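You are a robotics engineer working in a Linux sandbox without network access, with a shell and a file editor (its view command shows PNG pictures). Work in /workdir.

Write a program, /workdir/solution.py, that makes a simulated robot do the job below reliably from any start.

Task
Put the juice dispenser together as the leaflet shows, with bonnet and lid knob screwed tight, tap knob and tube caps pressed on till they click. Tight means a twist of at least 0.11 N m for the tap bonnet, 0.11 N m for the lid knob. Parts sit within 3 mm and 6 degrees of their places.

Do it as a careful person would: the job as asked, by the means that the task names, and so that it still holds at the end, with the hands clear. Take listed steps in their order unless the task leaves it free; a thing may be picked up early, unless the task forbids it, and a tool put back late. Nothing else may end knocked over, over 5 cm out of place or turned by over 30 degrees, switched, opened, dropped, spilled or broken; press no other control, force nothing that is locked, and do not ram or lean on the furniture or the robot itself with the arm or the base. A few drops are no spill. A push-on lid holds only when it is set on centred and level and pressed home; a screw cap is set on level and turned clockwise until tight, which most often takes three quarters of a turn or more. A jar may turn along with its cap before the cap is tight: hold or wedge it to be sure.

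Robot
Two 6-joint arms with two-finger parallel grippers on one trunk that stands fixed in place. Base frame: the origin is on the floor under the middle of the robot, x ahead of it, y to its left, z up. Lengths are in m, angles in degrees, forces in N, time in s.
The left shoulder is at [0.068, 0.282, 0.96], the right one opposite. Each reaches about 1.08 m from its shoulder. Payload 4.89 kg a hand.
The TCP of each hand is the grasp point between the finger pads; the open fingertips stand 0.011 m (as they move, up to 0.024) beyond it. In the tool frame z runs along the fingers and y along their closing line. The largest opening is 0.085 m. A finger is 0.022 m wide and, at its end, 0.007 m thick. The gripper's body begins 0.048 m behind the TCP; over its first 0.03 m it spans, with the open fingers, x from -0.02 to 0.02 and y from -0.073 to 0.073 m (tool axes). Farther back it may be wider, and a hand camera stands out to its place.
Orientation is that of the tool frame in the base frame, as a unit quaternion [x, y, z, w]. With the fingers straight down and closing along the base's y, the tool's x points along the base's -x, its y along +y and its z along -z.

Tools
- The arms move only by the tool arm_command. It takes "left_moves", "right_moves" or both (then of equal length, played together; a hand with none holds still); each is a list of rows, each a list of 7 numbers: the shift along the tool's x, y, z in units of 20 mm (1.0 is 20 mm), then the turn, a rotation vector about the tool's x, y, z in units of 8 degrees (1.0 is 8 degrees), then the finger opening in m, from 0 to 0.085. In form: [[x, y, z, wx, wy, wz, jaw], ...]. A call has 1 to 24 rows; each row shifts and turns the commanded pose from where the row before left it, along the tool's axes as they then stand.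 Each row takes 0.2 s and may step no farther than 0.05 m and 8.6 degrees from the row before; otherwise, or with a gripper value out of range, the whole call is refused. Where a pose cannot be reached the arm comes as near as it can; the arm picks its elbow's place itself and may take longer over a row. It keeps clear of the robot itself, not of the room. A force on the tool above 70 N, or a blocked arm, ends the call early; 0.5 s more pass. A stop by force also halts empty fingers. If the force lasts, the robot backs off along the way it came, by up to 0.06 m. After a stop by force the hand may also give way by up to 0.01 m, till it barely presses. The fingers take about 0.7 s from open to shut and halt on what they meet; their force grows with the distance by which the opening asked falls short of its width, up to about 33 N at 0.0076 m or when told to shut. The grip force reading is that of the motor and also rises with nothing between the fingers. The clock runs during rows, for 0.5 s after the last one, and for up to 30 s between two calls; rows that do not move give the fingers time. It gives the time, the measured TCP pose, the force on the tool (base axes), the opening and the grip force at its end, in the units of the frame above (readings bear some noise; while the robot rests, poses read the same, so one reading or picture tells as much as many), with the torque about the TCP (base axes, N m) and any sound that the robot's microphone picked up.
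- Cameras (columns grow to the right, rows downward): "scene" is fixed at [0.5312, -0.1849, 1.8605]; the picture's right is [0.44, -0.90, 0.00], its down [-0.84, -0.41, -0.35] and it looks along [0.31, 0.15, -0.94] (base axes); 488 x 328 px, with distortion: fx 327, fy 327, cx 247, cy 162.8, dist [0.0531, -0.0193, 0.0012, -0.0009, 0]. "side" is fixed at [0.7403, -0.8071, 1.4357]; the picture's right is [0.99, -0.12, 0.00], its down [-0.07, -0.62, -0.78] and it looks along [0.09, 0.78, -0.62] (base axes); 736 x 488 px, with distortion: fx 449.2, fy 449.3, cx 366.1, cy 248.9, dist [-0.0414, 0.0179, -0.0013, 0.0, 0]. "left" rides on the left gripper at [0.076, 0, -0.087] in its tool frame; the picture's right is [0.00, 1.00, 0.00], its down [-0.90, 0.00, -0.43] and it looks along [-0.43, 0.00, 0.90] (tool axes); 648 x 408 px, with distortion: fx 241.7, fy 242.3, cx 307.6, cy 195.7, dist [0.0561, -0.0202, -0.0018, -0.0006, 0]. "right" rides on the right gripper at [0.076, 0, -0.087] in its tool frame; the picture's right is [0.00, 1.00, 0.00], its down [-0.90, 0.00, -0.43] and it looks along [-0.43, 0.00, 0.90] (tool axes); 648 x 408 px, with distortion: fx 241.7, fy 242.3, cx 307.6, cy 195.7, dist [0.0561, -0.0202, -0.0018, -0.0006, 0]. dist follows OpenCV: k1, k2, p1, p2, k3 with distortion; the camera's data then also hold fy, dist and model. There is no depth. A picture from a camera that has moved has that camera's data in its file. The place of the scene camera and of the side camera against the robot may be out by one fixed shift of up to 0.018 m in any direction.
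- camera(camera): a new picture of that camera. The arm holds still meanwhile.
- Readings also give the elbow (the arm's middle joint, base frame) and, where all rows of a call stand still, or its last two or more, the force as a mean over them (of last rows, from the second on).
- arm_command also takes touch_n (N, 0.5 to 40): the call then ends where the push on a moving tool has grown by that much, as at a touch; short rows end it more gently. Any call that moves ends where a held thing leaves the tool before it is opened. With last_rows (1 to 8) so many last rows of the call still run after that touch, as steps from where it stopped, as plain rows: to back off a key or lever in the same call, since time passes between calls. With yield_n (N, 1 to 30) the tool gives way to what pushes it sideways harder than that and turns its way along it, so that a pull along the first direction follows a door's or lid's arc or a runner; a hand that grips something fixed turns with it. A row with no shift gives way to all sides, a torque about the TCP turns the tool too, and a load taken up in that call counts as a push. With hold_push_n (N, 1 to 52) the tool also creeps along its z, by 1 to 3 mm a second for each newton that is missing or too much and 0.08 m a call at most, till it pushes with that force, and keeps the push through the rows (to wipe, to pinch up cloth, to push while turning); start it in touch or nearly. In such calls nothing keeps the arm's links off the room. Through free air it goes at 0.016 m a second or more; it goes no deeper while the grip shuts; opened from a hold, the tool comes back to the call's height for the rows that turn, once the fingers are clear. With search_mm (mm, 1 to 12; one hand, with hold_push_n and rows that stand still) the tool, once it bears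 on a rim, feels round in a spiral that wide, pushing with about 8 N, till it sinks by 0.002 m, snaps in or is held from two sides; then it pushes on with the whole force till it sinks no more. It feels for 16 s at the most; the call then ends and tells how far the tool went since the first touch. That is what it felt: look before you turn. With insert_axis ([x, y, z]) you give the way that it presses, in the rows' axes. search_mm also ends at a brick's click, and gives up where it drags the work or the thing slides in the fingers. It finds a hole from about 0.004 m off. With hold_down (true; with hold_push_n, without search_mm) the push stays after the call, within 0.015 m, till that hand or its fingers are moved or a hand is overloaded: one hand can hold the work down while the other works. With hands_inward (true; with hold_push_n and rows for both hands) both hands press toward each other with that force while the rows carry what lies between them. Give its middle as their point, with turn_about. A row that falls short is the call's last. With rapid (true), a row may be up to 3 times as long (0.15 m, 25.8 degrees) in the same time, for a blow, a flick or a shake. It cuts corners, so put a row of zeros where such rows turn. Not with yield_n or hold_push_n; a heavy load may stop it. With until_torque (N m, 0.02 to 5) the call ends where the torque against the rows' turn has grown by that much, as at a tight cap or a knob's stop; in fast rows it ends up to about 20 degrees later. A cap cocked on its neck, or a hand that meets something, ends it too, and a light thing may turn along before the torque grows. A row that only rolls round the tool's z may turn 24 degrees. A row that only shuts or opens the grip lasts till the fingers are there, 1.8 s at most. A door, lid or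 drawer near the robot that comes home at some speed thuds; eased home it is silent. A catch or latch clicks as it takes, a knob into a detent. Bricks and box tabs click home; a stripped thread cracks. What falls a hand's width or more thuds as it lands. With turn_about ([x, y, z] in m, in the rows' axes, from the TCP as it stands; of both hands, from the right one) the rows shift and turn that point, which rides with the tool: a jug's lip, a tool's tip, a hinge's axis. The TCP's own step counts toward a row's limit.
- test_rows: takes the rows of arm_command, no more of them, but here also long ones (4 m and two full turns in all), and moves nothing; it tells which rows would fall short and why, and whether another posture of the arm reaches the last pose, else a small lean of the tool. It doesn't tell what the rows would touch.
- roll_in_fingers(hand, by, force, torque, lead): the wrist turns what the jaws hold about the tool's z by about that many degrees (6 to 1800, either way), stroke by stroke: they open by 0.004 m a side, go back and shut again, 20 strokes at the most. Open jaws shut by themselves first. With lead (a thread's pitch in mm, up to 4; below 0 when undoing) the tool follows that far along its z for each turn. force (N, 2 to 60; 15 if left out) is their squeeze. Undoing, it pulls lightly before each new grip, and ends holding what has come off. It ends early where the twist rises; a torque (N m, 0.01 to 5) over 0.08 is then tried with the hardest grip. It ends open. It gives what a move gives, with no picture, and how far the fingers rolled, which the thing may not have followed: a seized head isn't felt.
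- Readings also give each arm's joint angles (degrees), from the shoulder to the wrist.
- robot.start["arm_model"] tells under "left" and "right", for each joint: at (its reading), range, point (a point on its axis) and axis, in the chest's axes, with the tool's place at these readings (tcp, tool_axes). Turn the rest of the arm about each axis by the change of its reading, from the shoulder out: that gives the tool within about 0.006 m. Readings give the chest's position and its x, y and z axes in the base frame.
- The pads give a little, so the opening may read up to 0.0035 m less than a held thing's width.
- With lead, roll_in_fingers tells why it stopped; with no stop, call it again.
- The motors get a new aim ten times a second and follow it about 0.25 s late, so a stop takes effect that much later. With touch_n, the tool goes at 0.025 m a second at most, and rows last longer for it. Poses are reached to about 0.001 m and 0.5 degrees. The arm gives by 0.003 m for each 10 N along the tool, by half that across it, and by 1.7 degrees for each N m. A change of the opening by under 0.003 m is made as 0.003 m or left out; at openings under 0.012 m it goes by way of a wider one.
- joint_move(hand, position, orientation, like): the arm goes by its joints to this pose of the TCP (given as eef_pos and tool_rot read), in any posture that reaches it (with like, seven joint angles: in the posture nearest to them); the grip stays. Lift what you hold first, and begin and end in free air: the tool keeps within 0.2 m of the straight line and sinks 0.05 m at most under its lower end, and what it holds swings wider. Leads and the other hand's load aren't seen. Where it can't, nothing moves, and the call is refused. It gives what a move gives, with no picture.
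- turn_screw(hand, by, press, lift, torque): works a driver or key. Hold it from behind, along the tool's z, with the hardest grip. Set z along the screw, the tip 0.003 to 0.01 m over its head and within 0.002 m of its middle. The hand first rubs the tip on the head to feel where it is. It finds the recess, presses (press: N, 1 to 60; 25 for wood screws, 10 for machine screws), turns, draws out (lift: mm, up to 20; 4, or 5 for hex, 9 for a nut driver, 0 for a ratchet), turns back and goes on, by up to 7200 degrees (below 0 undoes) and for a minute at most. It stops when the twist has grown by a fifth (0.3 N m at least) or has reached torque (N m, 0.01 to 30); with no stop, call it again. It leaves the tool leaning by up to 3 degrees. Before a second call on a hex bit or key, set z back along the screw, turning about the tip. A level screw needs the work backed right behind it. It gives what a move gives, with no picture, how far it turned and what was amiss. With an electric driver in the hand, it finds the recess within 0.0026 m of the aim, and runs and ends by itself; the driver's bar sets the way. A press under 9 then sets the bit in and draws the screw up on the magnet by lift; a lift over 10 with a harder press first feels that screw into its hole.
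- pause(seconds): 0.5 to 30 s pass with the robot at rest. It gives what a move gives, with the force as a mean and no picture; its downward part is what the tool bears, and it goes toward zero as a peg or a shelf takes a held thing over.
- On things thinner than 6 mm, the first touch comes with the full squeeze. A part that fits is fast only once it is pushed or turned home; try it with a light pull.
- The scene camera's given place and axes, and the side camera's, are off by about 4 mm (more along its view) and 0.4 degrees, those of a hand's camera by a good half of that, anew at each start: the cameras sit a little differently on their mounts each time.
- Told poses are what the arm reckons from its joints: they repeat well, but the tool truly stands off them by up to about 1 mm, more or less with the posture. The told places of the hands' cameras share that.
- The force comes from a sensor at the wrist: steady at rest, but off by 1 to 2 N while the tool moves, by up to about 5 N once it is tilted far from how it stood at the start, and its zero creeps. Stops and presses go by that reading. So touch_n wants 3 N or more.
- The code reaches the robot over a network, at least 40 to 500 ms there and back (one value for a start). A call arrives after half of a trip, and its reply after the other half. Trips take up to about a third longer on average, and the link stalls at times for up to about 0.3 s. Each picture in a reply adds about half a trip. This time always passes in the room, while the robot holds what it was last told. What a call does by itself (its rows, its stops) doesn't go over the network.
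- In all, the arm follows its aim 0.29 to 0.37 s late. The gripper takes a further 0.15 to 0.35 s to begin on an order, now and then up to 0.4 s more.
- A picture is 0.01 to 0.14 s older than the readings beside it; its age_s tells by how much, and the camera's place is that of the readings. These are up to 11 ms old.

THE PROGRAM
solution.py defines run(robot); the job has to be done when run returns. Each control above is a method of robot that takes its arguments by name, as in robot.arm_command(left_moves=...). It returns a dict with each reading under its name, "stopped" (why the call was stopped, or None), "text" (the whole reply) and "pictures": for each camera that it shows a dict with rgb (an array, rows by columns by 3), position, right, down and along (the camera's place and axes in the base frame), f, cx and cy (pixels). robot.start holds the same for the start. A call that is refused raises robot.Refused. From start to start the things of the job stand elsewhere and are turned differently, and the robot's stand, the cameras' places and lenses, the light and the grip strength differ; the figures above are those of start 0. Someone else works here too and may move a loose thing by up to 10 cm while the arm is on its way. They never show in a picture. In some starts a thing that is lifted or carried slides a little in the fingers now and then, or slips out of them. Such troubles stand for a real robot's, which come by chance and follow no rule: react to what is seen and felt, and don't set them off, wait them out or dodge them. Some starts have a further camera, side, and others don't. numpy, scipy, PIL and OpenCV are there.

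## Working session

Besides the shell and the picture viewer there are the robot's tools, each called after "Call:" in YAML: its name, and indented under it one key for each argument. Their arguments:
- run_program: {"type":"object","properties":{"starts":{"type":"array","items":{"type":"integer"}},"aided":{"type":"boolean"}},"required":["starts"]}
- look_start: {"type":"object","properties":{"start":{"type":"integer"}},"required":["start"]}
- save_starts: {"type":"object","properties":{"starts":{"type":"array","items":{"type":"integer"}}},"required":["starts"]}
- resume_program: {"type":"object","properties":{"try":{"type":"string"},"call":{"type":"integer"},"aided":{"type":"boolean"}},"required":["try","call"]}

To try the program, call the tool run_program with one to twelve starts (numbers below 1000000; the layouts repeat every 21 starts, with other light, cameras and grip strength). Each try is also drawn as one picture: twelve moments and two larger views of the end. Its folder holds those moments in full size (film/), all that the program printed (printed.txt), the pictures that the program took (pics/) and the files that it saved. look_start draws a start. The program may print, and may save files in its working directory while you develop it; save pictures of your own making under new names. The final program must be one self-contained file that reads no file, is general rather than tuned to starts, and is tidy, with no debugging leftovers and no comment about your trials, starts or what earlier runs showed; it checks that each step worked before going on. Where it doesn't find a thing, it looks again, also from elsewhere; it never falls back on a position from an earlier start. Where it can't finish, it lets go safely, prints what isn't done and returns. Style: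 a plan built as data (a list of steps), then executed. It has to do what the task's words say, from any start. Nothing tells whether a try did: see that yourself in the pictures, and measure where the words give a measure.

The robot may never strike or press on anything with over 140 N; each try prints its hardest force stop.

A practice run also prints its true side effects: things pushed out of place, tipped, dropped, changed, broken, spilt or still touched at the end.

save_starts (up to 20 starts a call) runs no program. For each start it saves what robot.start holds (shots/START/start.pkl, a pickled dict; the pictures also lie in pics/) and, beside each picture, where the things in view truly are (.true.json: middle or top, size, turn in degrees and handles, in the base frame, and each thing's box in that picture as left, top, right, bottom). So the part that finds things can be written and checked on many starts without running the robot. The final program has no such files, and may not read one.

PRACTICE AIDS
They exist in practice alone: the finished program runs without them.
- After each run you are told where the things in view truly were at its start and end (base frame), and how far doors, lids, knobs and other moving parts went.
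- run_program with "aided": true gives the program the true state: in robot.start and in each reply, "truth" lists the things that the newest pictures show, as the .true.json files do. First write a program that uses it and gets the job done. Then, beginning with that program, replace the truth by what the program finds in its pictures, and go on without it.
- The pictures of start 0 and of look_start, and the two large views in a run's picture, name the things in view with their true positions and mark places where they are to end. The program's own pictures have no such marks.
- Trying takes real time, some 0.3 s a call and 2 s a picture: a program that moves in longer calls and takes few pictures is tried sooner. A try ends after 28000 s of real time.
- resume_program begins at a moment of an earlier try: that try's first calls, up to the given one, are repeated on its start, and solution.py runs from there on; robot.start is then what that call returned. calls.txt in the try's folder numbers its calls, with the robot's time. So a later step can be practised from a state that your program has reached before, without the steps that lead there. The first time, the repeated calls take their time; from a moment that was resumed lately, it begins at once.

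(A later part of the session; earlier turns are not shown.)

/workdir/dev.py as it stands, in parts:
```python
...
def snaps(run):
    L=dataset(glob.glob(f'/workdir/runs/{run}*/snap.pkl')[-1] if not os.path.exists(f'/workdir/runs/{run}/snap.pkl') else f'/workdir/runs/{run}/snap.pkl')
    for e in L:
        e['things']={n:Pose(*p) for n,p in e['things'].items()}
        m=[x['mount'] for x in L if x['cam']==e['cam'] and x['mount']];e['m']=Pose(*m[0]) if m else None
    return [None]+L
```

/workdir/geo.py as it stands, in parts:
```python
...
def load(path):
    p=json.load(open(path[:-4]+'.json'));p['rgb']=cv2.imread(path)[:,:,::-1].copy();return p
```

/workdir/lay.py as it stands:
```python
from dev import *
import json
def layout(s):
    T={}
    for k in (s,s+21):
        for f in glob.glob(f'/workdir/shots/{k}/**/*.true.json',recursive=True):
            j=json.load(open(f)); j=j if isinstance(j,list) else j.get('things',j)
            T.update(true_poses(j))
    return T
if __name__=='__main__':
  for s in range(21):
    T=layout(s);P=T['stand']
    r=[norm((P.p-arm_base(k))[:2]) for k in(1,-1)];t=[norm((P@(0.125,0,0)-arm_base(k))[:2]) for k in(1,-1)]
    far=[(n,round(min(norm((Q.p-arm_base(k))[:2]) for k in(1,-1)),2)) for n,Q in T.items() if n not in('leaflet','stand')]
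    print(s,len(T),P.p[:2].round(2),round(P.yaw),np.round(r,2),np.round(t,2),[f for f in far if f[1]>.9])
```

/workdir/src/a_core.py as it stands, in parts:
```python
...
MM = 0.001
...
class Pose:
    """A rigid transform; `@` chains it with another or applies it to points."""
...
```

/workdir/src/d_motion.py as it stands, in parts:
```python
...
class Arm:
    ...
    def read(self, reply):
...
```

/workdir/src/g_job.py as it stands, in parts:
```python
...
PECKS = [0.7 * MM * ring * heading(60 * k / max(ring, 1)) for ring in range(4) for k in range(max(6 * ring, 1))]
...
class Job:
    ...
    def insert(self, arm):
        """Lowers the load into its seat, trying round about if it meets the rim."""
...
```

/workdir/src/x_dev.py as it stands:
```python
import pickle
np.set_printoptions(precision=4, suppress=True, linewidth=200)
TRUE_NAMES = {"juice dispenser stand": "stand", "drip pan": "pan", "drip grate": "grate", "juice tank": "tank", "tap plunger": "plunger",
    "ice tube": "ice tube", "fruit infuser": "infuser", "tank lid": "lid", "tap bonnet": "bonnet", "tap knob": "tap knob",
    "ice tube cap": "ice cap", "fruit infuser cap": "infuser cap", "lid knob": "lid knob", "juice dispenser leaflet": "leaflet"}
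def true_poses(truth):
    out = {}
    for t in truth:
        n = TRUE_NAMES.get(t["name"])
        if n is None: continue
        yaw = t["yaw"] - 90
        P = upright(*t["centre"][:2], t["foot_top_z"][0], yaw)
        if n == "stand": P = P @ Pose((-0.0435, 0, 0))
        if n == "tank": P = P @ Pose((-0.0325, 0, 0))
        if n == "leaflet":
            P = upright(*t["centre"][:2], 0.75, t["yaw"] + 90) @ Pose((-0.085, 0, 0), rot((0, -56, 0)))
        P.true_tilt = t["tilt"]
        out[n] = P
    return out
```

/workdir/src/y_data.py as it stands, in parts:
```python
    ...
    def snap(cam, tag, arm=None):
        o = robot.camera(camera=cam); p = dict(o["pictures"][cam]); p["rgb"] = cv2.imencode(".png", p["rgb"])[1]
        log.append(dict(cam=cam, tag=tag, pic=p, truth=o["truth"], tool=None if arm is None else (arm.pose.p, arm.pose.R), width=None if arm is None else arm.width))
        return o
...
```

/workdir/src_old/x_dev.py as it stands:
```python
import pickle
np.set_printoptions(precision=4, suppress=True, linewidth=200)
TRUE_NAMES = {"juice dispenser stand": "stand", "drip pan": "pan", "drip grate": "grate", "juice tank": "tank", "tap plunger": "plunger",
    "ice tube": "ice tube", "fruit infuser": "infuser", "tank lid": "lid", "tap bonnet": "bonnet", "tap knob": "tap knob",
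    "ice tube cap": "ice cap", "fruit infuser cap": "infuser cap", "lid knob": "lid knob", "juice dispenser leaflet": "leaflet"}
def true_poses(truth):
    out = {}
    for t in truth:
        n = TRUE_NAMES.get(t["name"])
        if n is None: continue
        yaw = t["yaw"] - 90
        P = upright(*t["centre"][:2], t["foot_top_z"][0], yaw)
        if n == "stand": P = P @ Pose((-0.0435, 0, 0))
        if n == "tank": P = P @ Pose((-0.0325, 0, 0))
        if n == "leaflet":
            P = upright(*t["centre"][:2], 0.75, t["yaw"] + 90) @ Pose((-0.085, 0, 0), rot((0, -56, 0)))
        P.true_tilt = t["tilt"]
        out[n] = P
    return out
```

```bash
cd /workdir && for s in 69 70 71 72 76 78 79 80; do echo "=== $s"; grep -v "^\[[0-9]* p[0-9]* [0-9]*\]       f " runs/025_start$s/log.txt | grep -E "TROUBLE|STOP|thud|SKIP|PECKS [a-z ]* ([2-9]|[0-9][0-9])|site|FINISHED|CRASH" | grep -v "torque grew" | sed 's/the commanded pose is now the measured one//' | cut -c1-150; done
```

```text
=== 69
[40 p13 60]   site [-0.04  0.01  0.  ] []
[44 p14 86] TROUBLE in spot the stand is not where it was support 0.16
[83 p26 146]   site [-0.02  0.02  0.  ] ['tank', 'infuser cap']
[131 p32 266]   site [0. 0. 0.] []
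[154 p35 311]   PECKS pan 2 [4.0, 0.0]
[217 p46 424] TROUBLE in place the left arm finds no free way support 0.69
[409 p71 823]   PECKS tap knob 2 [9.9, 2.2]
[527 p87 1041]   PECKS ice cap 3 [9.6, 9.6, 1.8]
[573 p93 1118]   PECKS infuser cap 3 [7.7, 7.6, 0.4]
[708 p106 1395] FINISHED 0 left; real 2000 s [1752.   96.]
=== 70
[40 p13 53]   site [-0.05 -0.02  0.  ] ['tap knob']
[69 p16 128] TROUBLE in position the stand does not slide support 0.80
[109 p28 185]   site [0. 0. 0.] []
[132 p31 237]   PECKS pan 2 [3.4, -0.3]
[407 p64 729] TROUBLE in place no hand can get at the infuser's seat support 0.91
[448 p76 787] TROUBLE in place no hand can get at the infuser's seat support 0.28
[486 p88 848] TROUBLE in place no hand can get at the infuser's seat support 0.46
[486 p88 848] SKIPPED place the infuser {'name': 'fruit infuser', 'centre': [0.994, 0.134, 0.796], 'size': [0.032, 0.032, 0.112], 'yaw': -147.0, 'tilt
[547 p104 956] TROUBLE in press no hand can press the ice cap support 0.92
[586 p116 1011] TROUBLE in press no hand can press the ice cap support 0.25
[624 p128 1068] TROUBLE in press no hand can press the ice cap support 0.37
[624 p128 1068] SKIPPED press the ice cap {'name': 'ice tube cap', 'centre': [0.833, -0.076, 0.968], 'size': [0.047, 0.047, 0.015], 'yaw': -24.0, 'til
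[708 p148 1213] TROUBLE in screw no hand can turn the lid knob support 0.86
[768 p160 1300] TROUBLE in screw no hand can turn the lid knob support 0.35
[830 p172 1391] TROUBLE in screw no hand can turn the lid knob support 0.45
[830 p172 1391] SKIPPED screw the lid knob {'name': 'lid knob', 'centre': [0.824, -0.11, 1.023], 'size': [0.034, 0.034, 0.029], 'yaw': 110.0, 'tilt': 
[832 p172 1401] FINISHED 0 left; real 1735 s [1444.  116.]
=== 71
[40 p13 53]   site [-0.07 -0.12  0.  ] ['lid', 'pan', 'plunger']
[107 p21 190]   site [0. 0. 0.] []
[163 p29 280]   PECKS grate 3 [12.8, 12.4, -2.0]
[182 p33 308] TROUBLE in spot the stand is not where it was support 0.34
[517 p80 880]   PECKS ice cap 5 [7.5, 7.8, 8.1, 7.3, -0.0]
[648 p98 1099]   PECKS lid knob 3 [9.0, 9.1, 0.9]
[719 p101 1256] FINISHED 0 left; real 1785 s [1642.   66.]
=== 72
[40 p13 54]   site [-0.08 -0.03  0.  ] ['lid']
[69 p16 126] TROUBLE in position the stand does not slide support 0.79
[110 p28 182]   site [-0.06  0.    0.  ] []
[117 p29 211] TROUBLE in position the fingers did not get hold of the stand support 0.78
[157 p41 269]   site [-0.06  0.    0.  ] []
[164 p42 299] TROUBLE in position the fingers did not get hold of the stand support 0.77
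[164 p42 299] SKIPPED position the stand {'name': 'juice dispenser stand', 'centre': [0.821, -0.055, 0.803], 'size': [0.17, 0.257, 0.126], 'yaw': -107
[166 p42 303] FINISHED 18 left; real 394 s [277.  31.]
=== 76
[40 p13 50]   site [-0.1   0.02  0.  ] ['tap knob']
[72 p17 131]   site [0. 0. 0.] []
[86 p19 158] TROUBLE in place the right arm was stopped on its way down: stopped in row 4 (right hand): the force on the tool changed by as much as wa
[89 p19 165] TROUBLE in clear_hands the right arm was stopped on its way down: stopped in row 4 (right hand): the force on the tool changed by as much
[92 p19 170] TROUBLE in clear_hands the right arm was stopped on its way down: stopped in row 5 (right hand): the force on the tool changed by as much
[92 p19 170] SKIPPED place the pan {'name': 'drip pan', 'centre': [0.704, -0.144, 0.875], 'size': [0.1, 0.056, 0.02], 'yaw': -45.0, 'tilt': 1, 'foot_t
[95 p19 174] TROUBLE in clear_hands the right arm was stopped on its way down: stopped in row 5 (right hand): the force on the tool changed by as much
[98 p19 178] TROUBLE in clear_hands the right arm was stopped on its way down: stopped in row 4 (right hand): the force on the tool changed by as much
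[101 p19 183] TROUBLE in clear_hands the right arm was stopped on its way down: stopped in row 5 (right hand): the force on the tool changed by as muc
[101 p19 183] SKIPPED place the tank {'name': 'juice tank', 'centre': [0.973, 0.342, 0.807], 'size': [0.15, 0.215, 0.135], 'yaw': -167.0, 'tilt': 0, '
[104 p19 187] TROUBLE in clear_hands the right arm was stopped on its way down: stopped in row 4 (right hand): the force on the tool changed by as muc
[104 p19 187] FINISHED 15 left; real 295 s [191.  13.]
=== 78
[40 p13 61]   site [-0.03  0.1   0.  ] ['infuser cap']
[70 p17 152]   site [0. 0. 0.] []
[79 p18 173]     STOP stopped in row 3 (right hand): the held thing left the tool; 
[79 p18 173] TROUBLE in pick the right arm was stopped: stopped in row 3 (right hand): the held thing left the tool;  support 0.87
[131 p32 270]     TEXT heard: thud
[131 p32 270]     STOP stopped in row 4 (right hand): the held thing left the tool; 
[131 p32 270] TROUBLE in place the right arm was stopped on its way: stopped in row 4 (right hand): the held thing left the tool;  support 0.89
[490 p69 898] TROUBLE in insert the tap knob does not enter its seat support 0.85
[558 p84 1039]   PECKS tap knob 38 [12.0, 12.2, 11.9, 10.4, 10.9, 10.4, 11.1, 11.3, 11.1, 10.3, 10.7, 8.9, 10.1, 8.4, 10.4, 11.0, 10.7, 11.1, 11.5, 11
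[670 p96 1249]   PECKS ice tube 8 [17.3, 17.3, 17.3, 17.7, 17.3, 17.1, 17.4, 0.2]
[868 p110 1551] TROUBLE in insert the infuser cap does not enter its seat support 0.65
[941 p125 1696]   PECKS infuser cap 40 [8.4, 8.6, 8.4, 8.4, 8.3, 8.3, 8.1, 8.1, 8.1, 8.4, 8.2, 8.3, 8.3, 8.3, 8.3, 8.2, 8.3, 8.3, 8.2, 8.3, 8.2, 8.3, 
[975 p130 1757]     TEXT heard: thud
[975 p130 1757]     STOP stopped in row 4 (right hand): the held thing left the tool; 
[975 p130 1757] TROUBLE in place the right arm was stopped on its way: stopped in row 4 (right hand): the held thing left the tool;  support 0.71
[1169 p154 2176] FINISHED 0 left; real 3331 s [2988.  146.]
=== 79
[40 p13 54]   site [-0.09  0.08  0.  ] ['ice cap', 'bonnet']
[67 p16 124]     STOP stopped in row 3 (right hand): the held thing left the tool; 
[67 p16 124] TROUBLE in pick the right arm was stopped: stopped in row 3 (right hand): the held thing left the tool;  support 0.85
[113 p28 193]   site [-0.09  0.08  0.  ] ['bonnet']
[143 p32 262]   site [0. 0. 0.] []
[214 p43 384] TROUBLE in spot the tank is not where it was support 0.15
[292 p61 512] TROUBLE in pick the plunger slid in the fingers support 0.77
[484 p86 842]   PECKS tap knob 4 [10.4, 10.5, 10.4, 1.7]
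[626 p104 1088]   PECKS ice cap 6 [9.5, 9.3, 9.3, 9.3, 9.2, 1.8]
[820 p125 1439] FINISHED 0 left; real 2005 s [1788.   80.]
=== 80
[40 p13 70]   site [0. 0. 0.] []
[392 p58 878] TROUBLE in spot the ice cap is not where it was support 0.07
[447 p72 996]     TEXT heard: thud
[447 p72 996]     STOP stopped in row 6 (left hand): the held thing left the tool; 
[447 p72 996] TROUBLE in place the left arm was stopped on its way: stopped in row 6 (left hand): the held thing left the tool;  support 0.85
[448 p72 998]     TEXT heard: thud, thud
[512 p84 1111] TROUBLE in survey the ice cap is not to be seen support 0.23
[512 p84 1111] SKIPPED place the ice cap {'name': 'ice tube cap', 'centre': [0.385, 0.377, 0.007], 'size': [0.047, 0.047, 0.015], 'yaw': 79.0, 'tilt':
[626 p107 1368] TROUBLE in spot the tank is not where it was support 0.32
[784 p129 1748] FINISHED 0 left; real 2440 s [2159.  147.]
```

```bash
cd /workdir && cat show.py && sed -n '/DONE screw the bonnet/,/DONE press the tap/p' runs/025_start63/log.txt | cut -c1-170; echo; sed -n '/picked plunger/,/DONE place the bonnet/p' runs/025_start63/log.txt | cut -c1-170
```

```text
# show.py run pic:name[:after] ...  overlay of the believed outline
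from dev import *
it=[]
for a in sys.argv[1:]:
    if ':' not in a: L=snaps(a);continue
    k,n,*r=a.split(':');e=L[int(k)];v=view(e,e['m']);T=L[int(k)+1]['things'] if r==['a'] else true_poses(e['truth']) if r==['t'] else e['things']
    if n=='': it.append((v,np.array([[120,0],[528,408.]]),a));continue
    P=T[n];o=seen_outline(n,P,v,{m:p for m,p in e['things'].items() if m!=n})
    if len(o)<2: o=whole_outline(n,P,v.pose.p)
    it.append((v,v.project(P@o[:,:3]),a))
overlay(it,'v/a.png',cols=min(4,len(it)),size=380,pad=25)
[381 p68 811] DONE screw the bonnet true off [0. 0. 0.] yaw 0 tilt 0
[388 p69 834]     spot tap knob 0.79 moved 0.4 err [ 0.6  0.4 -0.4] tilt 0.0/0
[394 p70 842]     load tap knob 0.69 slide -1.9 err [-0.5 -0.4  1.1] tilt 1.5/0
[394 p70 842]   picked tap knob right lean 0 cost 1 goal [0.666 0.095 0.915]
[399 p71 853]     load tap knob 0.66 slide 0.0 err [-0.2 -0.   1.3] tilt 1.8/0
[399 p71 853]     spot stand 0.63 moved 1.5 err [ 0.2 -0.5  0.3] yaw -0.5 tilt 0.0/0
[399 p71 853]     spot tank 0.64 moved 0.3 err [0.5 0.9 1.4] yaw 1.1 tilt 0.1/0
[399 p71 853]     spot plunger 0.87 moved 0.1 err [ 0.7  0.  -0.7] tilt 0.2/0
[445 p71 918]   PECKS tap knob 15 [11.5, 7.8, 8.2, 7.8, 7.9, 9.6, 6.5, 6.5, 6.9, 7.1, 9.0, 7.4, 6.7, 7.7, 2.8]
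[449 p72 923]     spot stand 0.70 moved 1.4 err [ 1.4 -1.2 -0.1] yaw -0.4 tilt 0.0/0
[449 p72 923]     spot tank 0.79 moved 0.2 err [ 0.7 -0.7  1.1] yaw -0.5 tilt 0.1/0
[449 p72 923]     spot tap knob 0.73 moved 1.4 err [-0.3 -0.7  2.7] tilt 0.2/0
[449 p72 923]     seat tap knob [2.2 0.4 4.8]
[449 p72 923] DONE place the tap knob true off [-1.   0.1  1. ] yaw 0 tilt 0
[455 p73 932]     spot stand 0.57 moved 1.0 err [ 1.4 -0.1 -0.1] yaw -0.4 tilt 0.0/0
[455 p73 932]     spot tank 0.62 moved 0.0 err [0.7 0.3 1. ] yaw -0.4 tilt 0.1/0
[459 p73 942]       f 20.3 tq -0.04 z 0.9818 None
[464 p74 951]     spot stand 0.59 moved 0.3 err [ 1.4 -0.1 -0.4] yaw -0.4 tilt 0.0/0
[464 p74 951]     spot tank 0.65 moved 0.4 err [ 0.3  2.  -0.3] yaw 0.6 tilt 0.1/0
[464 p74 951]     spot tap knob 0.83 moved 1.3 err [-1.1  0.8 -0.7] tilt 0.4/0
[464 p74 951]     seat tap knob [1.5 0.1 3.7]
[466 p74 955]       f 1.6 tq 0.00 z 0.9673 stopped in row 6 (le
[467 p74 956]       f 2.8 tq 0.00 z 0.9669 None
[468 p74 958]       f 7.0 tq 0.00 z 0.9665 None
[469 p74 959]       f 11.1 tq -0.01 z 0.9664 None
[470 p74 960]       f 16.1 tq 0.00 z 0.9663 None
[471 p74 961]       f 17.5 tq 0.00 z 0.9662 None
[472 p74 962]       f 21.1 tq 0.00 z 0.9660 None
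[473 p74 964]       f 24.8 tq 0.00 z 0.9657 None
[474 p74 965]     TEXT heard: snap
[474 p74 965]       f 27.6 tq 0.00 z 0.9648 None
[478 p75 970]     spot stand 0.66 moved 0.3 err [ 1.2 -0.2 -0.6] yaw -0.4 tilt 0.0/0
[478 p75 970]     spot tank 0.74 moved 0.3 err [ 0.1  1.7 -0.6] yaw 0.6 tilt 0.1/0
[478 p75 970]     spot tap knob 0.83 moved 1.2 err [-1.   0.4 -0.1] tilt 0.6/0
[478 p75 970]     seat tap knob [1.2 0.3 2.6]
[481 p75 977]       f 9.6 tq -0.12 z 0.9816 None
[483 p75 982] DONE press the tap knob true off [0. 0. 0.] yaw 0 tilt 0

[277 p60 588]   picked plunger right lean 0 cost 2 goal [0.665 0.095 0.868]
[282 p61 601]     load plunger 0.66 slide 1.0 err [ 0.6  1.1 -1. ] tilt 0.2/0
[282 p61 601]     spot stand 0.70 moved 1.2 err [ 1.3 -0.7 -0.1] yaw -0.3 tilt 0.0/0
[282 p61 601]     spot tank 0.77 moved 0.2 err [ 0.5 -0.2  0.8] yaw -0.3 tilt 0.1/0
[286 p61 610]   PECKS plunger 1 [-1.1]
[290 p62 615]     spot stand 0.67 moved 0.2 err [ 1.2 -0.6 -0. ] yaw -0.2 tilt 0.0/0
[290 p62 615]     spot tank 0.73 moved 0.1 err [ 0.3 -0.2  0.9] yaw -0.2 tilt 0.1/0
[290 p62 615]     spot plunger 0.73 moved 0.4 err [ 0.9  0.  -1.2] tilt 0.2/0
[290 p62 615]     seat plunger [-1.  -0.4 -1.5]
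[290 p62 615] DONE place the plunger true off [-0.5 -0.4  0. ] yaw 0 tilt 0
[297 p63 636]     spot bonnet 0.77 moved 0.4 err [-0.4  0.6 -0.6] tilt 0.0/0
[303 p64 645]     load bonnet 0.81 slide -0.0 err [-0.3 -0.3 -0.5] tilt 0.9/0
[303 p64 645]   picked bonnet left lean 0 cost 5 goal [0.667 0.094 0.885]
[308 p65 654]     load bonnet 0.63 slide -0.9 err [-0.5  0.8 -0.2] tilt 1.2/0
[308 p65 654]     spot stand 0.66 moved 0.7 err [ 1.  -0.  -0.3] yaw -0.2 tilt 0.0/0
[308 p65 654]     spot tank 0.71 moved 0.1 err [0.  0.4 0.6] yaw -0.1 tilt 0.1/0
[308 p65 654]     spot plunger 0.65 moved 0.4 err [ 0.3  0.3 -1.6] tilt 0.2/0
[312 p65 664]   PECKS bonnet 1 [-2.9]
[316 p66 668]     spot stand 0.63 moved 0.2 err [ 1.3  0.1 -0.3] yaw -0.3 tilt 0.0/0
[316 p66 668]     spot tank 0.65 moved 0.1 err [-0.6  0.5  0.6] yaw -0.2 tilt 0.1/0
[316 p66 668]     spot bonnet 0.87 moved 0.7 err [-0.3 -0.2  1. ] tilt 0.2/0
[316 p66 668]     seat bonnet [0.9 0.8 8.5]
[316 p66 668] DONE place the bonnet true off [0. 0. 6.] yaw 0 tilt 0
```

```bash
cd /workdir && for s in 65 68 78; do echo == $s; grep -v "       f " runs/025_start$s/log.txt | awk '/DONE place the bonnet/{f=1} f{print} /PECKS tap knob|TROUBLE in insert the tap/{if(f)exit}' | tail -22 | cut -c1-150; done
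```

```text
== 65
[247 p51 415] DONE place the bonnet true off [0. 0. 6.] yaw 0 tilt 0
[252 p52 422]     spot stand 0.77 moved 0.5 err [-0.4 -0.4 -0.1] yaw 0.3 tilt 0.0/0
[252 p52 422]     spot tank 0.82 moved 0.1 err [-0.6 -0.5  0.6] yaw -0.5 tilt 0.1/0
[252 p52 422]     spot bonnet 0.92 moved 0.4 err [-0.6 -0.8  1.2] tilt 0.1/0
[252 p52 422]     seat bonnet [ 0.3 -0.4  8.5]
[297 p52 522]     STOP stopped in row 10 (left hand): the torque grew by the amount asked; the commanded pose is now the measured one
[311 p53 540]     spot stand 0.62 moved 0.2 err [-0.6 -0.4 -0.2] yaw 0.3 tilt 0.0/0
[311 p53 540]     spot tank 0.64 moved 0.3 err [-0.7  2.1  0.5] yaw 0.8 tilt 0.1/0
[311 p53 540]     spot bonnet 0.92 moved 1.9 err [-0.8 -1.   0.4] tilt 0.2/0
[311 p53 540]     seat bonnet [0.4 0.4 1.8]
[311 p53 540] DONE screw the bonnet true off [-0.6 -0.8  0. ] yaw 0 tilt 0
[317 p54 555]     spot tap knob 0.78 moved 0.6 err [-0.8 -0.6 -0.3] tilt 0.0/0
[323 p55 562]     load tap knob 0.67 slide -1.9 err [-1.1 -0.6  1.8] tilt 1.0/0
[323 p55 562]   picked tap knob left lean 0 cost 1 goal [0.64  0.154 0.915]
[328 p56 570]     load tap knob 0.68 slide -0.4 err [-1.5 -0.1  1.6] tilt 1.6/0
[328 p56 570]     spot stand 0.69 moved 0.2 err [-0.6 -0.2 -0.2] yaw 0.3 tilt 0.0/0
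[328 p56 570]     spot tank 0.64 moved 0.0 err [-0.7  2.3  0.6] yaw 0.8 tilt 0.1/0
[328 p56 570]     spot plunger 0.81 moved 0.1 err [-0.5  0.7 -1.4] tilt 0.2/0
[441 p56 694] TROUBLE in insert the tap knob does not enter its seat support 0.81
== 68
[326 p53 620]     spot bonnet 0.90 moved 5.8 err [-0.4 -0.5  0.7] tilt 0.2/0
[326 p53 620] TROUBLE in check_seat the bonnet does not sit in its place support 0.90
[366 p65 683] SURVEY plunger err [ 1.7  1.1 -4.3] tilt 0.3/0
[372 p66 703]     spot stand 0.70 moved 0.3 err [ 0.1 -1.2 -0.5] yaw -0.8 tilt 0.0/0
[372 p66 703]     spot tank 0.72 moved 0.1 err [-0.4  0.1  0.7] yaw -1.2 tilt 0.1/0
[372 p66 703]     spot bonnet 0.89 moved 0.3 err [-0.7 -0.4  1.4] tilt 0.4/0
[372 p66 703]     seat bonnet [2.1 1.9 5.4]
[377 p66 714]     STOP stopped in row 5 (left hand): the torque grew by the amount asked; the commanded pose is now the measured one
[388 p67 729]     spot stand 0.59 moved 0.6 err [-0.1 -0.5 -0.3] yaw -0.9 tilt 0.0/0
[388 p67 729]     spot tank 0.55 moved 0.1 err [-1.5 -0.2  1. ] yaw -0.6 tilt 0.1/0
[388 p67 729]     spot bonnet 0.91 moved 5.1 err [-0.2 -0.9  0.9] tilt 0.1/0
[388 p67 729] TROUBLE in check_seat the bonnet does not sit in its place support 0.91
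[388 p67 729] SKIPPED screw the bonnet {'name': 'tap bonnet', 'centre': [0.678, 0.13, 0.894], 'size': [0.04, 0.04, 0.016], 'yaw': -28.0, 'tilt': 0, 'f
[428 p79 791] SURVEY plunger err [ 2.1 -0.5 -4.3] tilt 0.3/0
[434 p80 819]     spot tap knob 0.78 moved 0.0 err [-0.5 -0.1 -0.1] tilt 0.0/0
[440 p81 828]     load tap knob 0.68 slide 1.4 err [ 0.3 -0.4 -2.1] tilt 1.9/0
[440 p81 828]   picked tap knob left lean 0 cost 1 goal [0.68  0.13  0.912]
[445 p82 838]     load tap knob 0.67 slide -1.5 err [-0.3 -0.5 -0.7] tilt 1.4/0
[445 p82 838]     spot stand 0.67 moved 1.0 err [ 0.1 -0.2 -0.3] yaw -0.8 tilt 0.0/0
[445 p82 838]     spot tank 0.69 moved 0.1 err [-1.3  0.1  1. ] yaw -0.6 tilt 0.1/0
[445 p82 838]     spot plunger 0.76 moved 0.1 err [ 1.6  0.9 -3.7] tilt 0.2/0
[488 p82 893]   PECKS tap knob 14 [8.8, 8.2, 8.3, 9.8, 8.5, 9.3, 10.2, 11.1, 10.3, 8.4, 6.4, 4.5, 4.7, 4.4]
== 78
[295 p64 587] DONE place the bonnet true off [0. 0. 6.] yaw 0 tilt 0
[300 p65 594]     spot stand 0.76 moved 0.1 err [-1.2 -0.5 -1.3] yaw -0.5 tilt 0.0/0
[300 p65 594]     spot tank 0.83 moved 0.1 err [-1.5 -0.7 -0. ] yaw 0.4 tilt 0.3/0
[300 p65 594]     spot bonnet 0.94 moved 0.0 err [-1.8 -0.6  0.6] tilt 0.2/0
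[300 p65 594]     seat bonnet [ 0.9 -0.1  7.5]
[345 p65 702]     STOP stopped in row 6 (left hand): the torque grew by the amount asked; the commanded pose is now the measured one
[360 p66 723]     spot stand 0.63 moved 0.4 err [-1.4 -0.  -1.3] yaw -0.7 tilt 0.0/0
[360 p66 723]     spot tank 0.65 moved 0.1 err [-0.7  0.9 -0. ] yaw 0.9 tilt 0.3/0
[360 p66 723]     spot bonnet 0.91 moved 0.8 err [-1.4 -0.8 -0.4] tilt 0.2/0
[360 p66 723]     seat bonnet [0.2 0.3 0.7]
[360 p66 723] DONE screw the bonnet true off [0. 0. 0.] yaw 0 tilt 0
[366 p67 740]     spot tap knob 0.76 moved 0.5 err [-1.4 -0.1  0. ] tilt 0.0/0
[372 p68 749]     load tap knob 0.68 slide -0.5 err [-1.8  0.2  0.8] tilt 0.2/0
[372 p68 749]   picked tap knob left lean 0 cost 1 goal [0.692 0.128 0.915]
[377 p69 758]     load tap knob 0.44 slide -1.4 err [-2.   0.3  0.7] tilt 0.6/10
[377 p69 758]     spot stand 0.67 moved 0.4 err [-1.7 -0.3 -1.5] yaw -0.7 tilt 0.0/0
[377 p69 758]     spot tank 0.72 moved 0.1 err [-0.9  0.7 -0.2] yaw 0.8 tilt 0.3/0
[377 p69 758]     spot plunger 0.85 moved 0.0 err [-1.2 -0.7 -1.2] tilt 0.3/0
[490 p69 898] TROUBLE in insert the tap knob does not enter its seat support 0.85
```

```bash
cd /workdir && ls runs/025_start72 runs/025_start72/film | head -40; sed -n '60,72p' runs/025_start72/calls.txt | cut -c1-260; grep -n "spot stand" runs/025_start72/log.txt | head
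```

```text
runs/025_start72:
calls.txt
film
film.png
log.txt
pics
printed.txt
snap.pkl
solution.py

runs/025_start72/film:
00_0s.png
01_18s.png
02_38s.png
03_50s.png
04_87s.png
05_105s.png
06_124s.png
07_149s.png
08_180s.png
09_212s.png
10_252s.png
11_303s.png
60 111.2 s arm_command
61 115.1 s arm_command
62 116.2 s pause
63 116.2 s camera
64 117.4 s arm_command
65 119.0 s arm_command
66 120.7 s arm_command
67 122.1 s arm_command
68 124.0 s arm_command
69 125.5 s arm_command
70 126.5 s arm_command
71 130.3 s arm_command
72 132.4 s arm_command
6:[63 p16 116]     spot stand 0.79 moved 0.3 err [-0.1 -0.  -0.8] yaw 0.1 tilt 0.0/0
10:[114 p29 206]     spot stand 0.78 moved 1.2 err [-0.  -0.6  0.2] yaw -0.3 tilt 0.0/0
14:[161 p42 294]     spot stand 0.77 moved 1.4 err [-0.1 -0.7  0.3] yaw -0.2 tilt 0.0/0
```

```bash
cd /workdir && cat mont.py | head -20; python3 - <<'E'
import cv2,numpy as np
a=[cv2.imread('runs/025_start72/film/'+f) for f in ('06_124s.png','09_212s.png')]
print(a[0].shape)
cv2.imwrite('v/a.png',np.hstack(a))
E
cat dev.py | head -70
```

```text
import sys,glob
from PIL import Image, ImageDraw
def mont(files,out,cols=2,crop=None,scale=1.0,rot=True):
    ims=[]
    for f in files:
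        im=Image.open(f).convert('RGB')
        if crop: im=im.crop(crop)
        if rot: im=im.rotate(180)
        im=im.resize((int(im.size[0]*scale),int(im.size[1]*scale)),Image.LANCZOS)
        ImageDraw.Draw(im).text((3,3),f.split('/')[-1],fill=(255,255,0));ims.append(im)
    W=max(i.size[0] for i in ims);H=max(i.size[1] for i in ims)
    M=Image.new('RGB',(W*cols,H*((len(ims)+cols-1)//cols)))
    for k,im in enumerate(ims): M.paste(im,((k%cols)*W,(k//cols)*H))
    M.save(out)
def pics(run): return [f for f in sorted(glob.glob(f'runs/{run}*/pics/*.png')) if '/000_' not in f]
(400, 640, 3)
import glob,pickle,time,sys,os
from PIL import Image, ImageDraw
for f in sorted(glob.glob('/workdir/src/[a-w]_*.py'))+['/workdir/src/x_dev.py']:
    exec(compile(open(f).read(),f,'exec'))
def dataset(path):
    log=pickle.load(open(path,'rb'))
    for e in log: e['pic']['rgb']=cv2.imdecode(e['pic']['rgb'],1)
    return log
DATA=sorted(glob.glob('/workdir/runs/*/data.pkl'))
def overlay(items,out,cols=6,size=264,gamma=.75,pad=8):
    """items: (view, pixels, label)"""
    M=Image.new('RGB',(cols*size,size*((len(items)+cols-1)//cols)))
    for k,(v,uv,label) in enumerate(items):
        lo=np.maximum(uv.min(0),0);hi=np.minimum(uv.max(0),v.rgb.shape[1::-1]);c=(lo+hi)/2;r=(hi-lo).max()/2+pad
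        s=size/2/r;A=np.array([[-s,0,size/2+s*c[0]],[0,-s,size/2+s*c[1]]])
        im=cv2.warpAffine((255*(np.clip(v.rgb,0,255)/255)**gamma).astype(np.uint8),A,(size,size),flags=cv2.INTER_CUBIC)
        for u in uv@A[:,:2].T+A[:,2]: cv2.circle(im,(int(u[0]*8),int(u[1]*8)),5,(255,0,255),-1,cv2.LINE_AA,3)
        cv2.putText(im,label,(3,12),0,.4,(0,0,255));M.paste(Image.fromarray(im),((k%cols)*size,(k//cols)*size))
    M.save(out)

def mnt(m): return Pose(m[:3]*MM,rot(m[3:]))
def view(e,m=None):
    return View(e['pic'],e['tool'] and Pose(*e['tool']),e['width'],Pose() if m is None else m if isinstance(m,Pose) else mnt(m))
def snaps(run):
    L=dataset(glob.glob(f'/workdir/runs/{run}*/snap.pkl')[-1] if not os.path.exists(f'/workdir/runs/{run}/snap.pkl') else f'/workdir/runs/{run}/snap.pkl')
    for e in L:
        e['things']={n:Pose(*p) for n,p in e['things'].items()}
        m=[x['mount'] for x in L if x['cam']==e['cam'] and x['mount']];e['m']=Pose(*m[0]) if m else None
    return [None]+L
```

View /workdir/v/a.png

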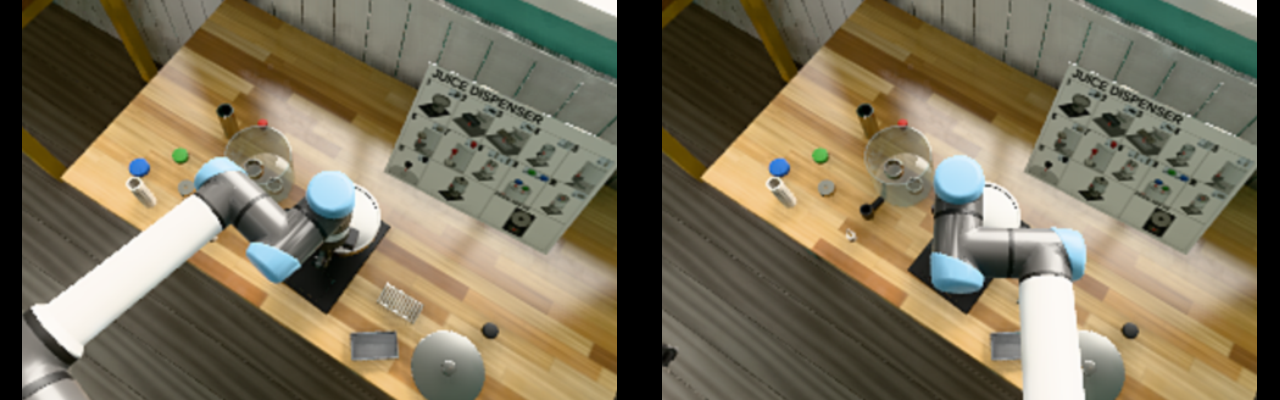

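```bash
cd /workdir && sed -n '8,16p' runs/025_start76/log.txt | cut -c1-200; ls runs/025_start76/film; sed -n '80,92p' runs/025_start76/calls.txt | tr '\n' ';'; python3 - <<'E'
import cv2,numpy as np,glob
F=sorted(glob.glob('runs/025_start76/film/*'))
a=[cv2.imread(f) for f in (F[9],F[11])]
cv2.imwrite('v/b.png',np.hstack(a))
E
python3 show.py 025_start64 101: 025_start63 142: 025_start78 69:"tap knob" 025_start63 71:"tap knob"
```

```text
[72 p17 131]   site [0. 0. 0.] []
[72 p17 131] DONE position the stand 
[77 p18 144]     spot pan 0.90 moved 0.4 err [ 0.6  0.3 -0.1] yaw 0.5 tilt 0.0/0
[83 p19 150]     load pan 0.81 slide -0.4 err [ 0.4  0.2 -0.1] yaw -0.4 tilt 0.1/0
[83 p19 150]   picked pan right lean 0 cost 6 goal [0.824 0.042 0.752]
[86 p19 158] TROUBLE in place the right arm was stopped on its way down: stopped in row 4 (right hand): the force on the tool changed by as much as was asked; the commanded pose now lies on the row's 
[89 p19 165] TROUBLE in clear_hands the right arm was stopped on its way down: stopped in row 4 (right hand): the force on the tool changed by as much as was asked; the commanded pose now lies on the 
[92 p19 170] TROUBLE in clear_hands the right arm was stopped on its way down: stopped in row 5 (right hand): the force on the tool changed by as much as was asked; the commanded pose now lies on the 
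[92 p19 170] SKIPPED place the pan {'name': 'drip pan', 'centre': [0.704, -0.144, 0.875], 'size': [0.1, 0.056, 0.02], 'yaw': -45.0, 'tilt': 1, 'foot_top_z': [0.865, 0.886]}
00_0s.png
01_10s.png
02_24s.png
03_38s.png
04_72s.png
05_84s.png
06_106s.png
07_120s.png
08_136s.png
09_152s.png
10_172s.png
11_187s.png
80 148.1 s arm_command;81 149.4 s arm_command;82 150.4 s pause;83 150.5 s camera;84 152.2 s arm_command;85 155.4 s arm_command;86 157.6 s arm_command;87 158.9 s arm_command;88 163.0 s arm_command;89 165.1 s arm_command;90 166.3 s arm_command;91 167.3 s arm_command;92 169.5 s arm_command;
```

View /workdir/v/b.png

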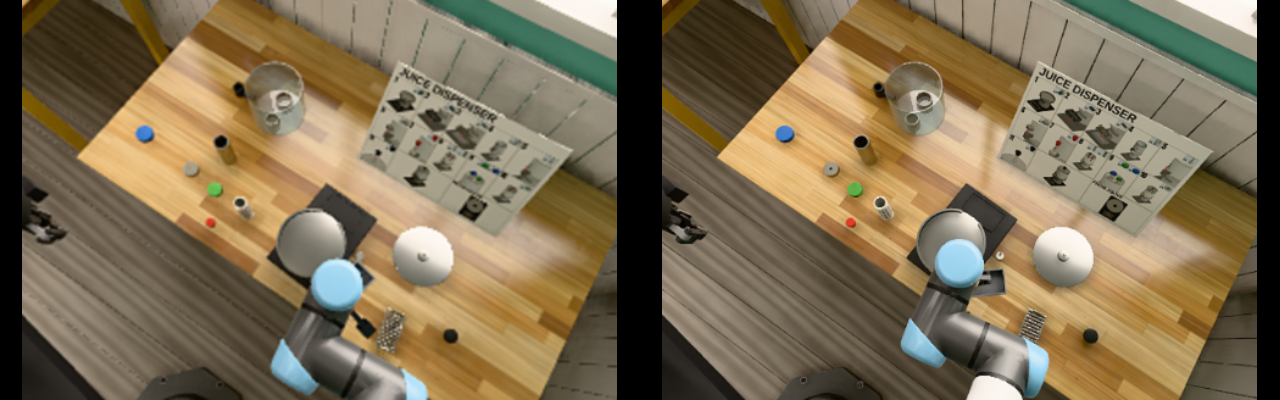

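View /workdir/v/a.png

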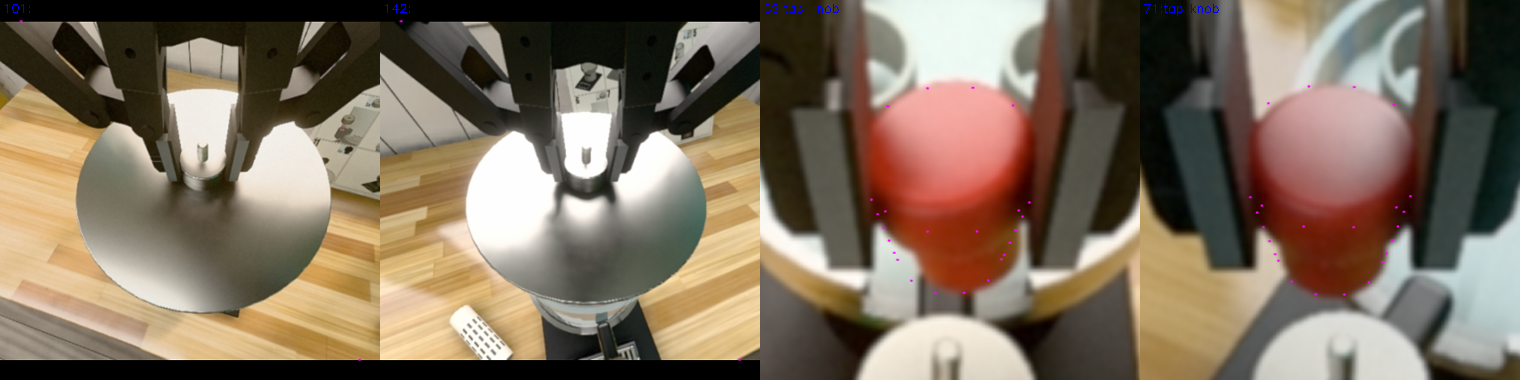

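```bash
cd /workdir && cat > /tmp/p.py <<'E'
import sys; sys.path.insert(0,'/workdir')
from dev import *
for s in (63,64,65,68,69,70,71,78,79,80):
    L=pickle.load(open(f'runs/025_start{s}/snap.pkl','rb'))
    lines=open(f'runs/025_start{s}/log.txt').read().split('\n')
    for i,l in enumerate(lines):
        m=re.match(r'\[\d+ p(\d+) \d+\]\s+PECKS ([a-z ]+) (\d+) (.*)',l)
        if m and 1<int(m[3])<10:
            e=L[int(m[1])-1];T=Pose(*e['tool']);off=PECKS[int(m[3])-1]@T.R/MM
            ld=[x for x in lines[i-6:i] if ' load ' in x][-1];
            print(s,m[2],m[3],'tool off',off[:2].round(1),'lean %.0f'%(180-T.tilt),'first',m[4].split(',')[0],'|',ld.split(m[2])[1],'|',lines[i-1].split('spot')[1])
E
python3 /tmp/p.py; grep -B8 "TROUBLE in insert the infuser cap" runs/025_start78/log.txt | cut -c1-150
```

```text
64 infuser cap 2 tool off [-0.1 -0.7] lean 0 first [8.4 |  0.80 slide -0.4 err [-0.1 -0.4 -0.2] tilt 1.5/1 |  infuser 0.81 moved 0.1 err [-0.1  0.3  0.6] tilt 0.5/0
65 ice cap 6 tool off [-0.5 -0.5] lean 0 first [7.3 |  0.77 slide 0.4 err [-0.5 -0.4 -1.4] tilt 0.8/0 |  ice tube 0.89 moved 0.1 err [-0.6 -0.7  0. ] tilt 0.2/0
69 pan 2 tool off [-0.7  0. ] lean 0 first [4.0 |  0.82 slide -0.4 err [ 0.  -0.2  0.3] yaw 0.2 tilt 0.5/0 |  stand 0.84 moved 0.5 err [0.2 0.1 0.2] yaw 0.1 tilt 0.0/0
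69 tap knob 2 tool off [-0.6  0.4] lean 0 first [9.9 |  0.62 slide -0.0 err [-1.1  0.3  1.8] tilt 1.6/0 |  plunger 0.82 moved 0.1 err [-0.   0.6 -0.2] tilt 0.2/0
69 ice cap 3 tool off [0.6 0.3] lean 0 first [9.6 |  0.85 slide 0.5 err [0.4 1.1 0.3] tilt 0.9/0 |  ice tube 0.86 moved 0.1 err [-0.9  0.1 -0.3] tilt 0.3/0
69 infuser cap 3 tool off [-0.6 -0.3] lean 0 first [7.7 |  0.79 slide -1.5 err [-0.4  0.1  0. ] tilt 0.4/0 |  infuser 0.70 moved 0.2 err [-0.6  0.6  0.2] tilt 0.3/0
70 pan 2 tool off [-0.7  0.2] lean 0 first [3.4 |  0.91 slide 0.4 err [-0.2 -0.3 -1.3] yaw -0.2 tilt 0.4/0 |  stand 0.77 moved 0.7 err [ 0.1 -0.3 -0.9] yaw -0.2 tilt 0.0/0
71 grate 3 tool off [-0.5  0.5] lean 0 first [12.8 |  0.73 slide -0.4 err [1.4 0.6 0.8] yaw 1.1 tilt 0.9/0 |  pan 0.74 moved 0.2 err [0.1 0.2 0.9] yaw 0.1 tilt 1.0/5
71 ice cap 5 tool off [ 0.2 -0.7] lean 0 first [7.5 |  0.68 slide 0.4 err [ 0.4 -0.5 -0.9] tilt 1.4/0 |  ice tube 0.85 moved 0.0 err [ 1.1  0.3 -0.2] tilt 0.2/0
71 lid knob 3 tool off [-0.6  0.4] lean 20 first [9.0 |  0.62 slide -0.0 err [-0.8  0.7  0.9] tilt 0.6/0 |  lid 0.70 moved 0.7 err [0.6 0.5 0. ] tilt 0.5/0
78 ice tube 8 tool off [-0.6 -1.3] lean 10 first [17.3 |  0.80 slide 0.2 err [-0.9 -1.1 -0.1] tilt 0.8/0 |  tank 0.71 moved 0.1 err [-1.  -0.6  0.1] yaw 0.3 tilt 0.3/0
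79 tap knob 4 tool off [0.6 0.4] lean 0 first [10.4 |  0.61 slide 0.9 err [ 0.5 -0.9  0.2] tilt 2.3/0 |  plunger 0.76 moved 0.2 err [ 1.1 -0.5 -1.2] tilt 0.1/0
79 ice cap 6 tool off [0.6 0.2] lean 10 first [9.5 |  0.64 slide -0.4 err [ 0.1 -0.4  0.2] tilt 1.0/0 |  ice tube 0.81 moved 0.0 err [ 0.8  1.3 -1.4] tilt 0.2/0
[739 p107 1373] DONE press the ice cap true off [ 0.  0. -0.] yaw 0 tilt 0
[745 p108 1394]     spot infuser cap 0.78 moved 0.1 err [-0.7  1.1  0.2] tilt 0.0/0
[751 p109 1402]     load infuser cap 0.69 slide -0.1 err [-0.6  1.2 -1. ] tilt 0.5/0
[751 p109 1402]   picked infuser cap right lean 10 cost 10 goal [0.808 0.069 0.959]
[755 p110 1409]     load infuser cap 0.71 slide -0.9 err [-0.9  0.5  0.9] tilt 1.7/0
[755 p110 1409]     spot stand 0.63 moved 1.9 err [-1.   1.1 -0.8] yaw -0.5 tilt 0.0/0
[755 p110 1409]     spot tank 0.61 moved 0.2 err [-1.2  1.2  0.7] yaw 0.2 tilt 0.3/0
[755 p110 1409]     spot infuser 0.65 moved 0.3 err [-0.3  1.1  0.3] tilt 0.2/0
[868 p110 1551] TROUBLE in insert the infuser cap does not enter its seat support 0.65
```

```bash
cd /workdir && python3 - <<'E'
import cv2,numpy as np,glob
a=cv2.imread('runs/025_start76/film.png');print(a.shape)
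h=a.shape[0]
cv2.imwrite('v/b.png',a[int(h*0.58):])
E
ls runs/025_start76/pics | tail -5; grep -m3 -o "stopped in row.*" runs/025_start76/printed.txt
```

```text
(1000, 1280, 3)
087_right.png
094_right.json
094_right.png
100_right.json
100_right.png
stopped in row 4 (right hand): the force on the tool changed by as much as was asked; the commanded pose now lies on the row's line, as far along as the tool got
stopped in row 4 (right hand): the force on the tool changed by as much as was asked; the commanded pose now lies on the row's line, as far along as the tool got
stopped in row 5 (right hand): the force on the tool changed by as much as was asked; the commanded pose now lies on the row's line, as far along as the tool got
```

View /workdir/v/b.png

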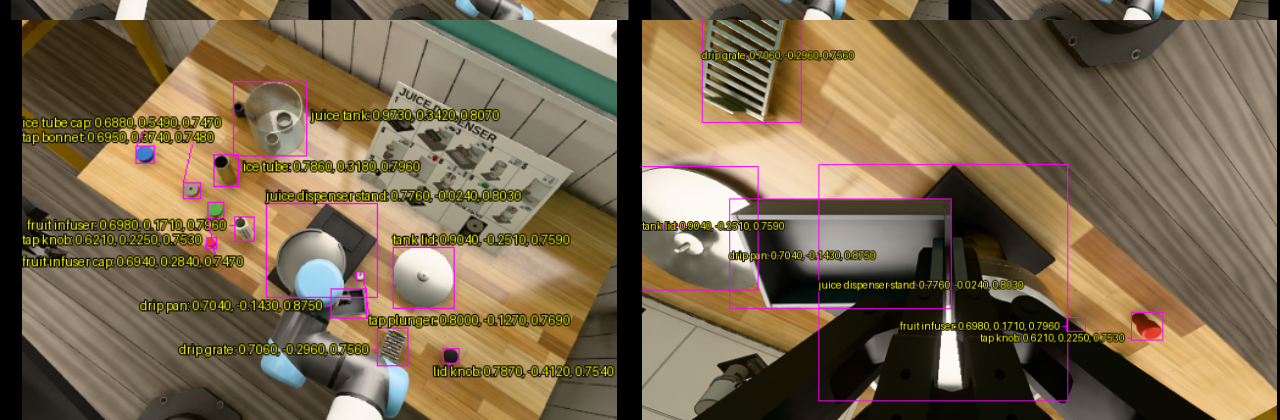

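```bash
cd /workdir && head -8 runs/025_start76/log.txt | cut -c1-200; cat > /tmp/p.py <<'E'
import sys; sys.path.insert(0,'/workdir')
from dev import *
L=snaps('025_start76');e=L[19];T=true_poses(e['truth'])
for n in ('stand','pan','plunger'):
    print(n,e['things'][n].p,e['things'][n].yaw,n in T and (T[n].p,T[n].yaw))
E
python3 /tmp/p.py; cat runs/025_start76/pics/087_right.json | tr -d ' \n' | cut -c1-300; cat mock.py
```

```text
[40 p13 50] SURVEY 
[40 p13 50]   site [-0.1   0.02  0.  ] ['tap knob']
[46 p14 84]     spot tap knob 0.73 moved 0.8 err [0.6 0.7 0.1] tilt 0.0/0
[52 p15 91]     load tap knob 0.64 slide 0.0 err [0.3 0.6 0.6] tilt 0.4/0
[52 p15 91]   picked tap knob left lean 0 cost 0 goal [0.62  0.225 0.74 ]
[64 p16 117]     spot stand 0.74 moved 1.0 err [ 0.6 -0.6 -0. ] yaw -0.5 tilt 0.0/0
[72 p17 131]     spot stand 0.74 moved 3.3 err [0.4 0.  0.3] yaw 0.4 tilt 0.0/0
[72 p17 131]   site [0. 0. 0.] []
stand [0.6939 0.0407 0.7403] 0.406108647771646 (array([ 0.7326, -0.0263,  0.74  ]), 3.0000000000000004)
pan [ 0.7073 -0.1608  0.7643] -96.5018068614724 (array([ 0.707, -0.161,  0.765]), -96.00000000000001)
plunger [ 0.8003 -0.1278  0.74  ] 6.000000000019548 (array([ 0.8  , -0.127,  0.74 ]), -34.00000000000001)
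{"position":[0.5969,-0.0098,1.002],"right":[-0.9694,0.2454,0.0036],"down":[0.2229,0.8743,0.4312],"along":[0.1026,0.4188,-0.9023],"f":241.7,"cx":307.6,"cy":195.7,"fy":242.3,"dist":[0.0561,-0.0202,-0.0018,-0.0006,0],"model":"radial","age_s":0.105}
from lay import *
import multiprocessing as mp, traceback
TB=pickle.load(open('v/tables.pkl','rb'))
class Refused(Exception): pass
class Bot:
    Refused=Refused
    def __init__(s,k): s.start=pickle.load(open(f'shots/{k}/start.pkl','rb'))
def send(s,rows,**o):
    for r in rows:
        assert norm(np.array(r[:3]))*.02<=.05 and norm(np.array(r[3:]))*8<=8.6,r
        s.aim=s.aim@Pose(0.02*np.array(r[:3]),rot(8*np.array(r[3:])))
        if posture(s.side,[s.aim])[0][0]<-0.001: OUT.append('SHORT')
    assert len(rows)<=24
    s.pose=s.aim;s.stopped='t' if 'until_torque' in o else None;s.torque=np.array([0,0,1.0*('hold_push_n' in o)])
    if rows[0]==(0,0,0.1,0,0,0): s.clicks+=1
    if s.load: s.room.things[s.load]=s.pose@s.in_hand
    s.width=s.jaw or GRIPS[CUR[0]].width*MM
    return s.stopped
def feel(s,goal,force):
    s.follow(between(s.aim,goal.raised(.006) if force<5 else goal,.02,8));return force<5
Arm.send=send;Arm.feel=feel;Arm.look=Arm.picture=lambda s:None
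Job.spot=Job.spot_load=Job.locate=Job.check_seat=lambda *a:0
CUR=['stand'];OUT=[]
t0=Job.take;s0=Job.screw;p0=Job.pick;si=Planner.site;pr=Planner.pressing
def take(s,a,n,g): CUR[0]=n;return t0(s,a,n,g)
def screw(s,st): CUR[0]=st.part;OUT.append('scr%d'%s.planner.stroke(st.part)[2]);return s0(s,st)
def pick(s,n,c): OUT.append('%s%s:%s%.0f/%.0f'%('' if c.goal.p[2]>.745 else '*',n[:1]+n[-3:],c.arm.name[0].upper(),c.cost,180-c.put.tilt));return p0(s,n,c)
def site(s,st): w,m=si(s,st);OUT.append('site%s%s'%((w[-1].p-w[0].p)[:2].round(2),m));return w,m
Job.take=take;Job.screw=screw;Job.pick=pick;Planner.site=site
if os.environ.get('WHY'):
    for nm in('holds','stroke','pressing'):
        def w(s,*a,f=getattr(Planner,nm),nm=nm):
            r=f(s,*a)
            if not r: OUT.append('no-%s(%s@%s)'%(nm,a[0],s.room.things['stand'].p[:2].round(2)))
            return r
        setattr(Planner,nm,w)
def one(k):
    del OUT[:];t=time.time();job=Job(Bot(k%21));T=layout(k%21);tb=Pose(*TB[k%21])
    T.setdefault('leaflet',Pose(*pickle.load(open('v/leaflets.pkl','rb'))[k%21]))
    job.room.table=tb;job.room.things=T
    rng=np.random.default_rng(k)
    if k>=21:
        G=upright(*tb.p)@upright(*rng.uniform(-.03,.03,2),0,rng.uniform(-5,5))@upright(*tb.p).inv();job.room.table=G@tb
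        for n in T: T[n]=G@T[n]
    for n in SEARCH_ORDER:
        if n not in T: T[n]=next(job.planner.free_places(n))
        for _ in range(20*(k>=21)):
            P=T[n].shifted((*rng.uniform(-.06,.06,2),0)).turned(rng.uniform(-1,1)*(25 if n=='stand' else 180));b=balls_round(n,P)
            if job.room.clearance(b,('table',n)).min()>.025 and job.room.holds(b[:,:3],.02): T[n]=P;break
    try:
        while job.todo: st=job.todo[0];getattr(job,st.action)(st);job.todo.pop(0)
        for a in job.arms: a.width=a.jaw
        job.clear_hands()
    except Trouble as e: OUT.append('FAIL %s: %s'%(st,e))
    except Exception: OUT.append(traceback.format_exc())
    return '%d %.0fs '%(k,time.time()-t)+' '.join(OUT)
if __name__=='__main__':
  cv2.setNumThreads(1)
  with mp.Pool(2) as p:
    for o in p.imap(one,eval(sys.argv[1])): print(o,flush=True)
```

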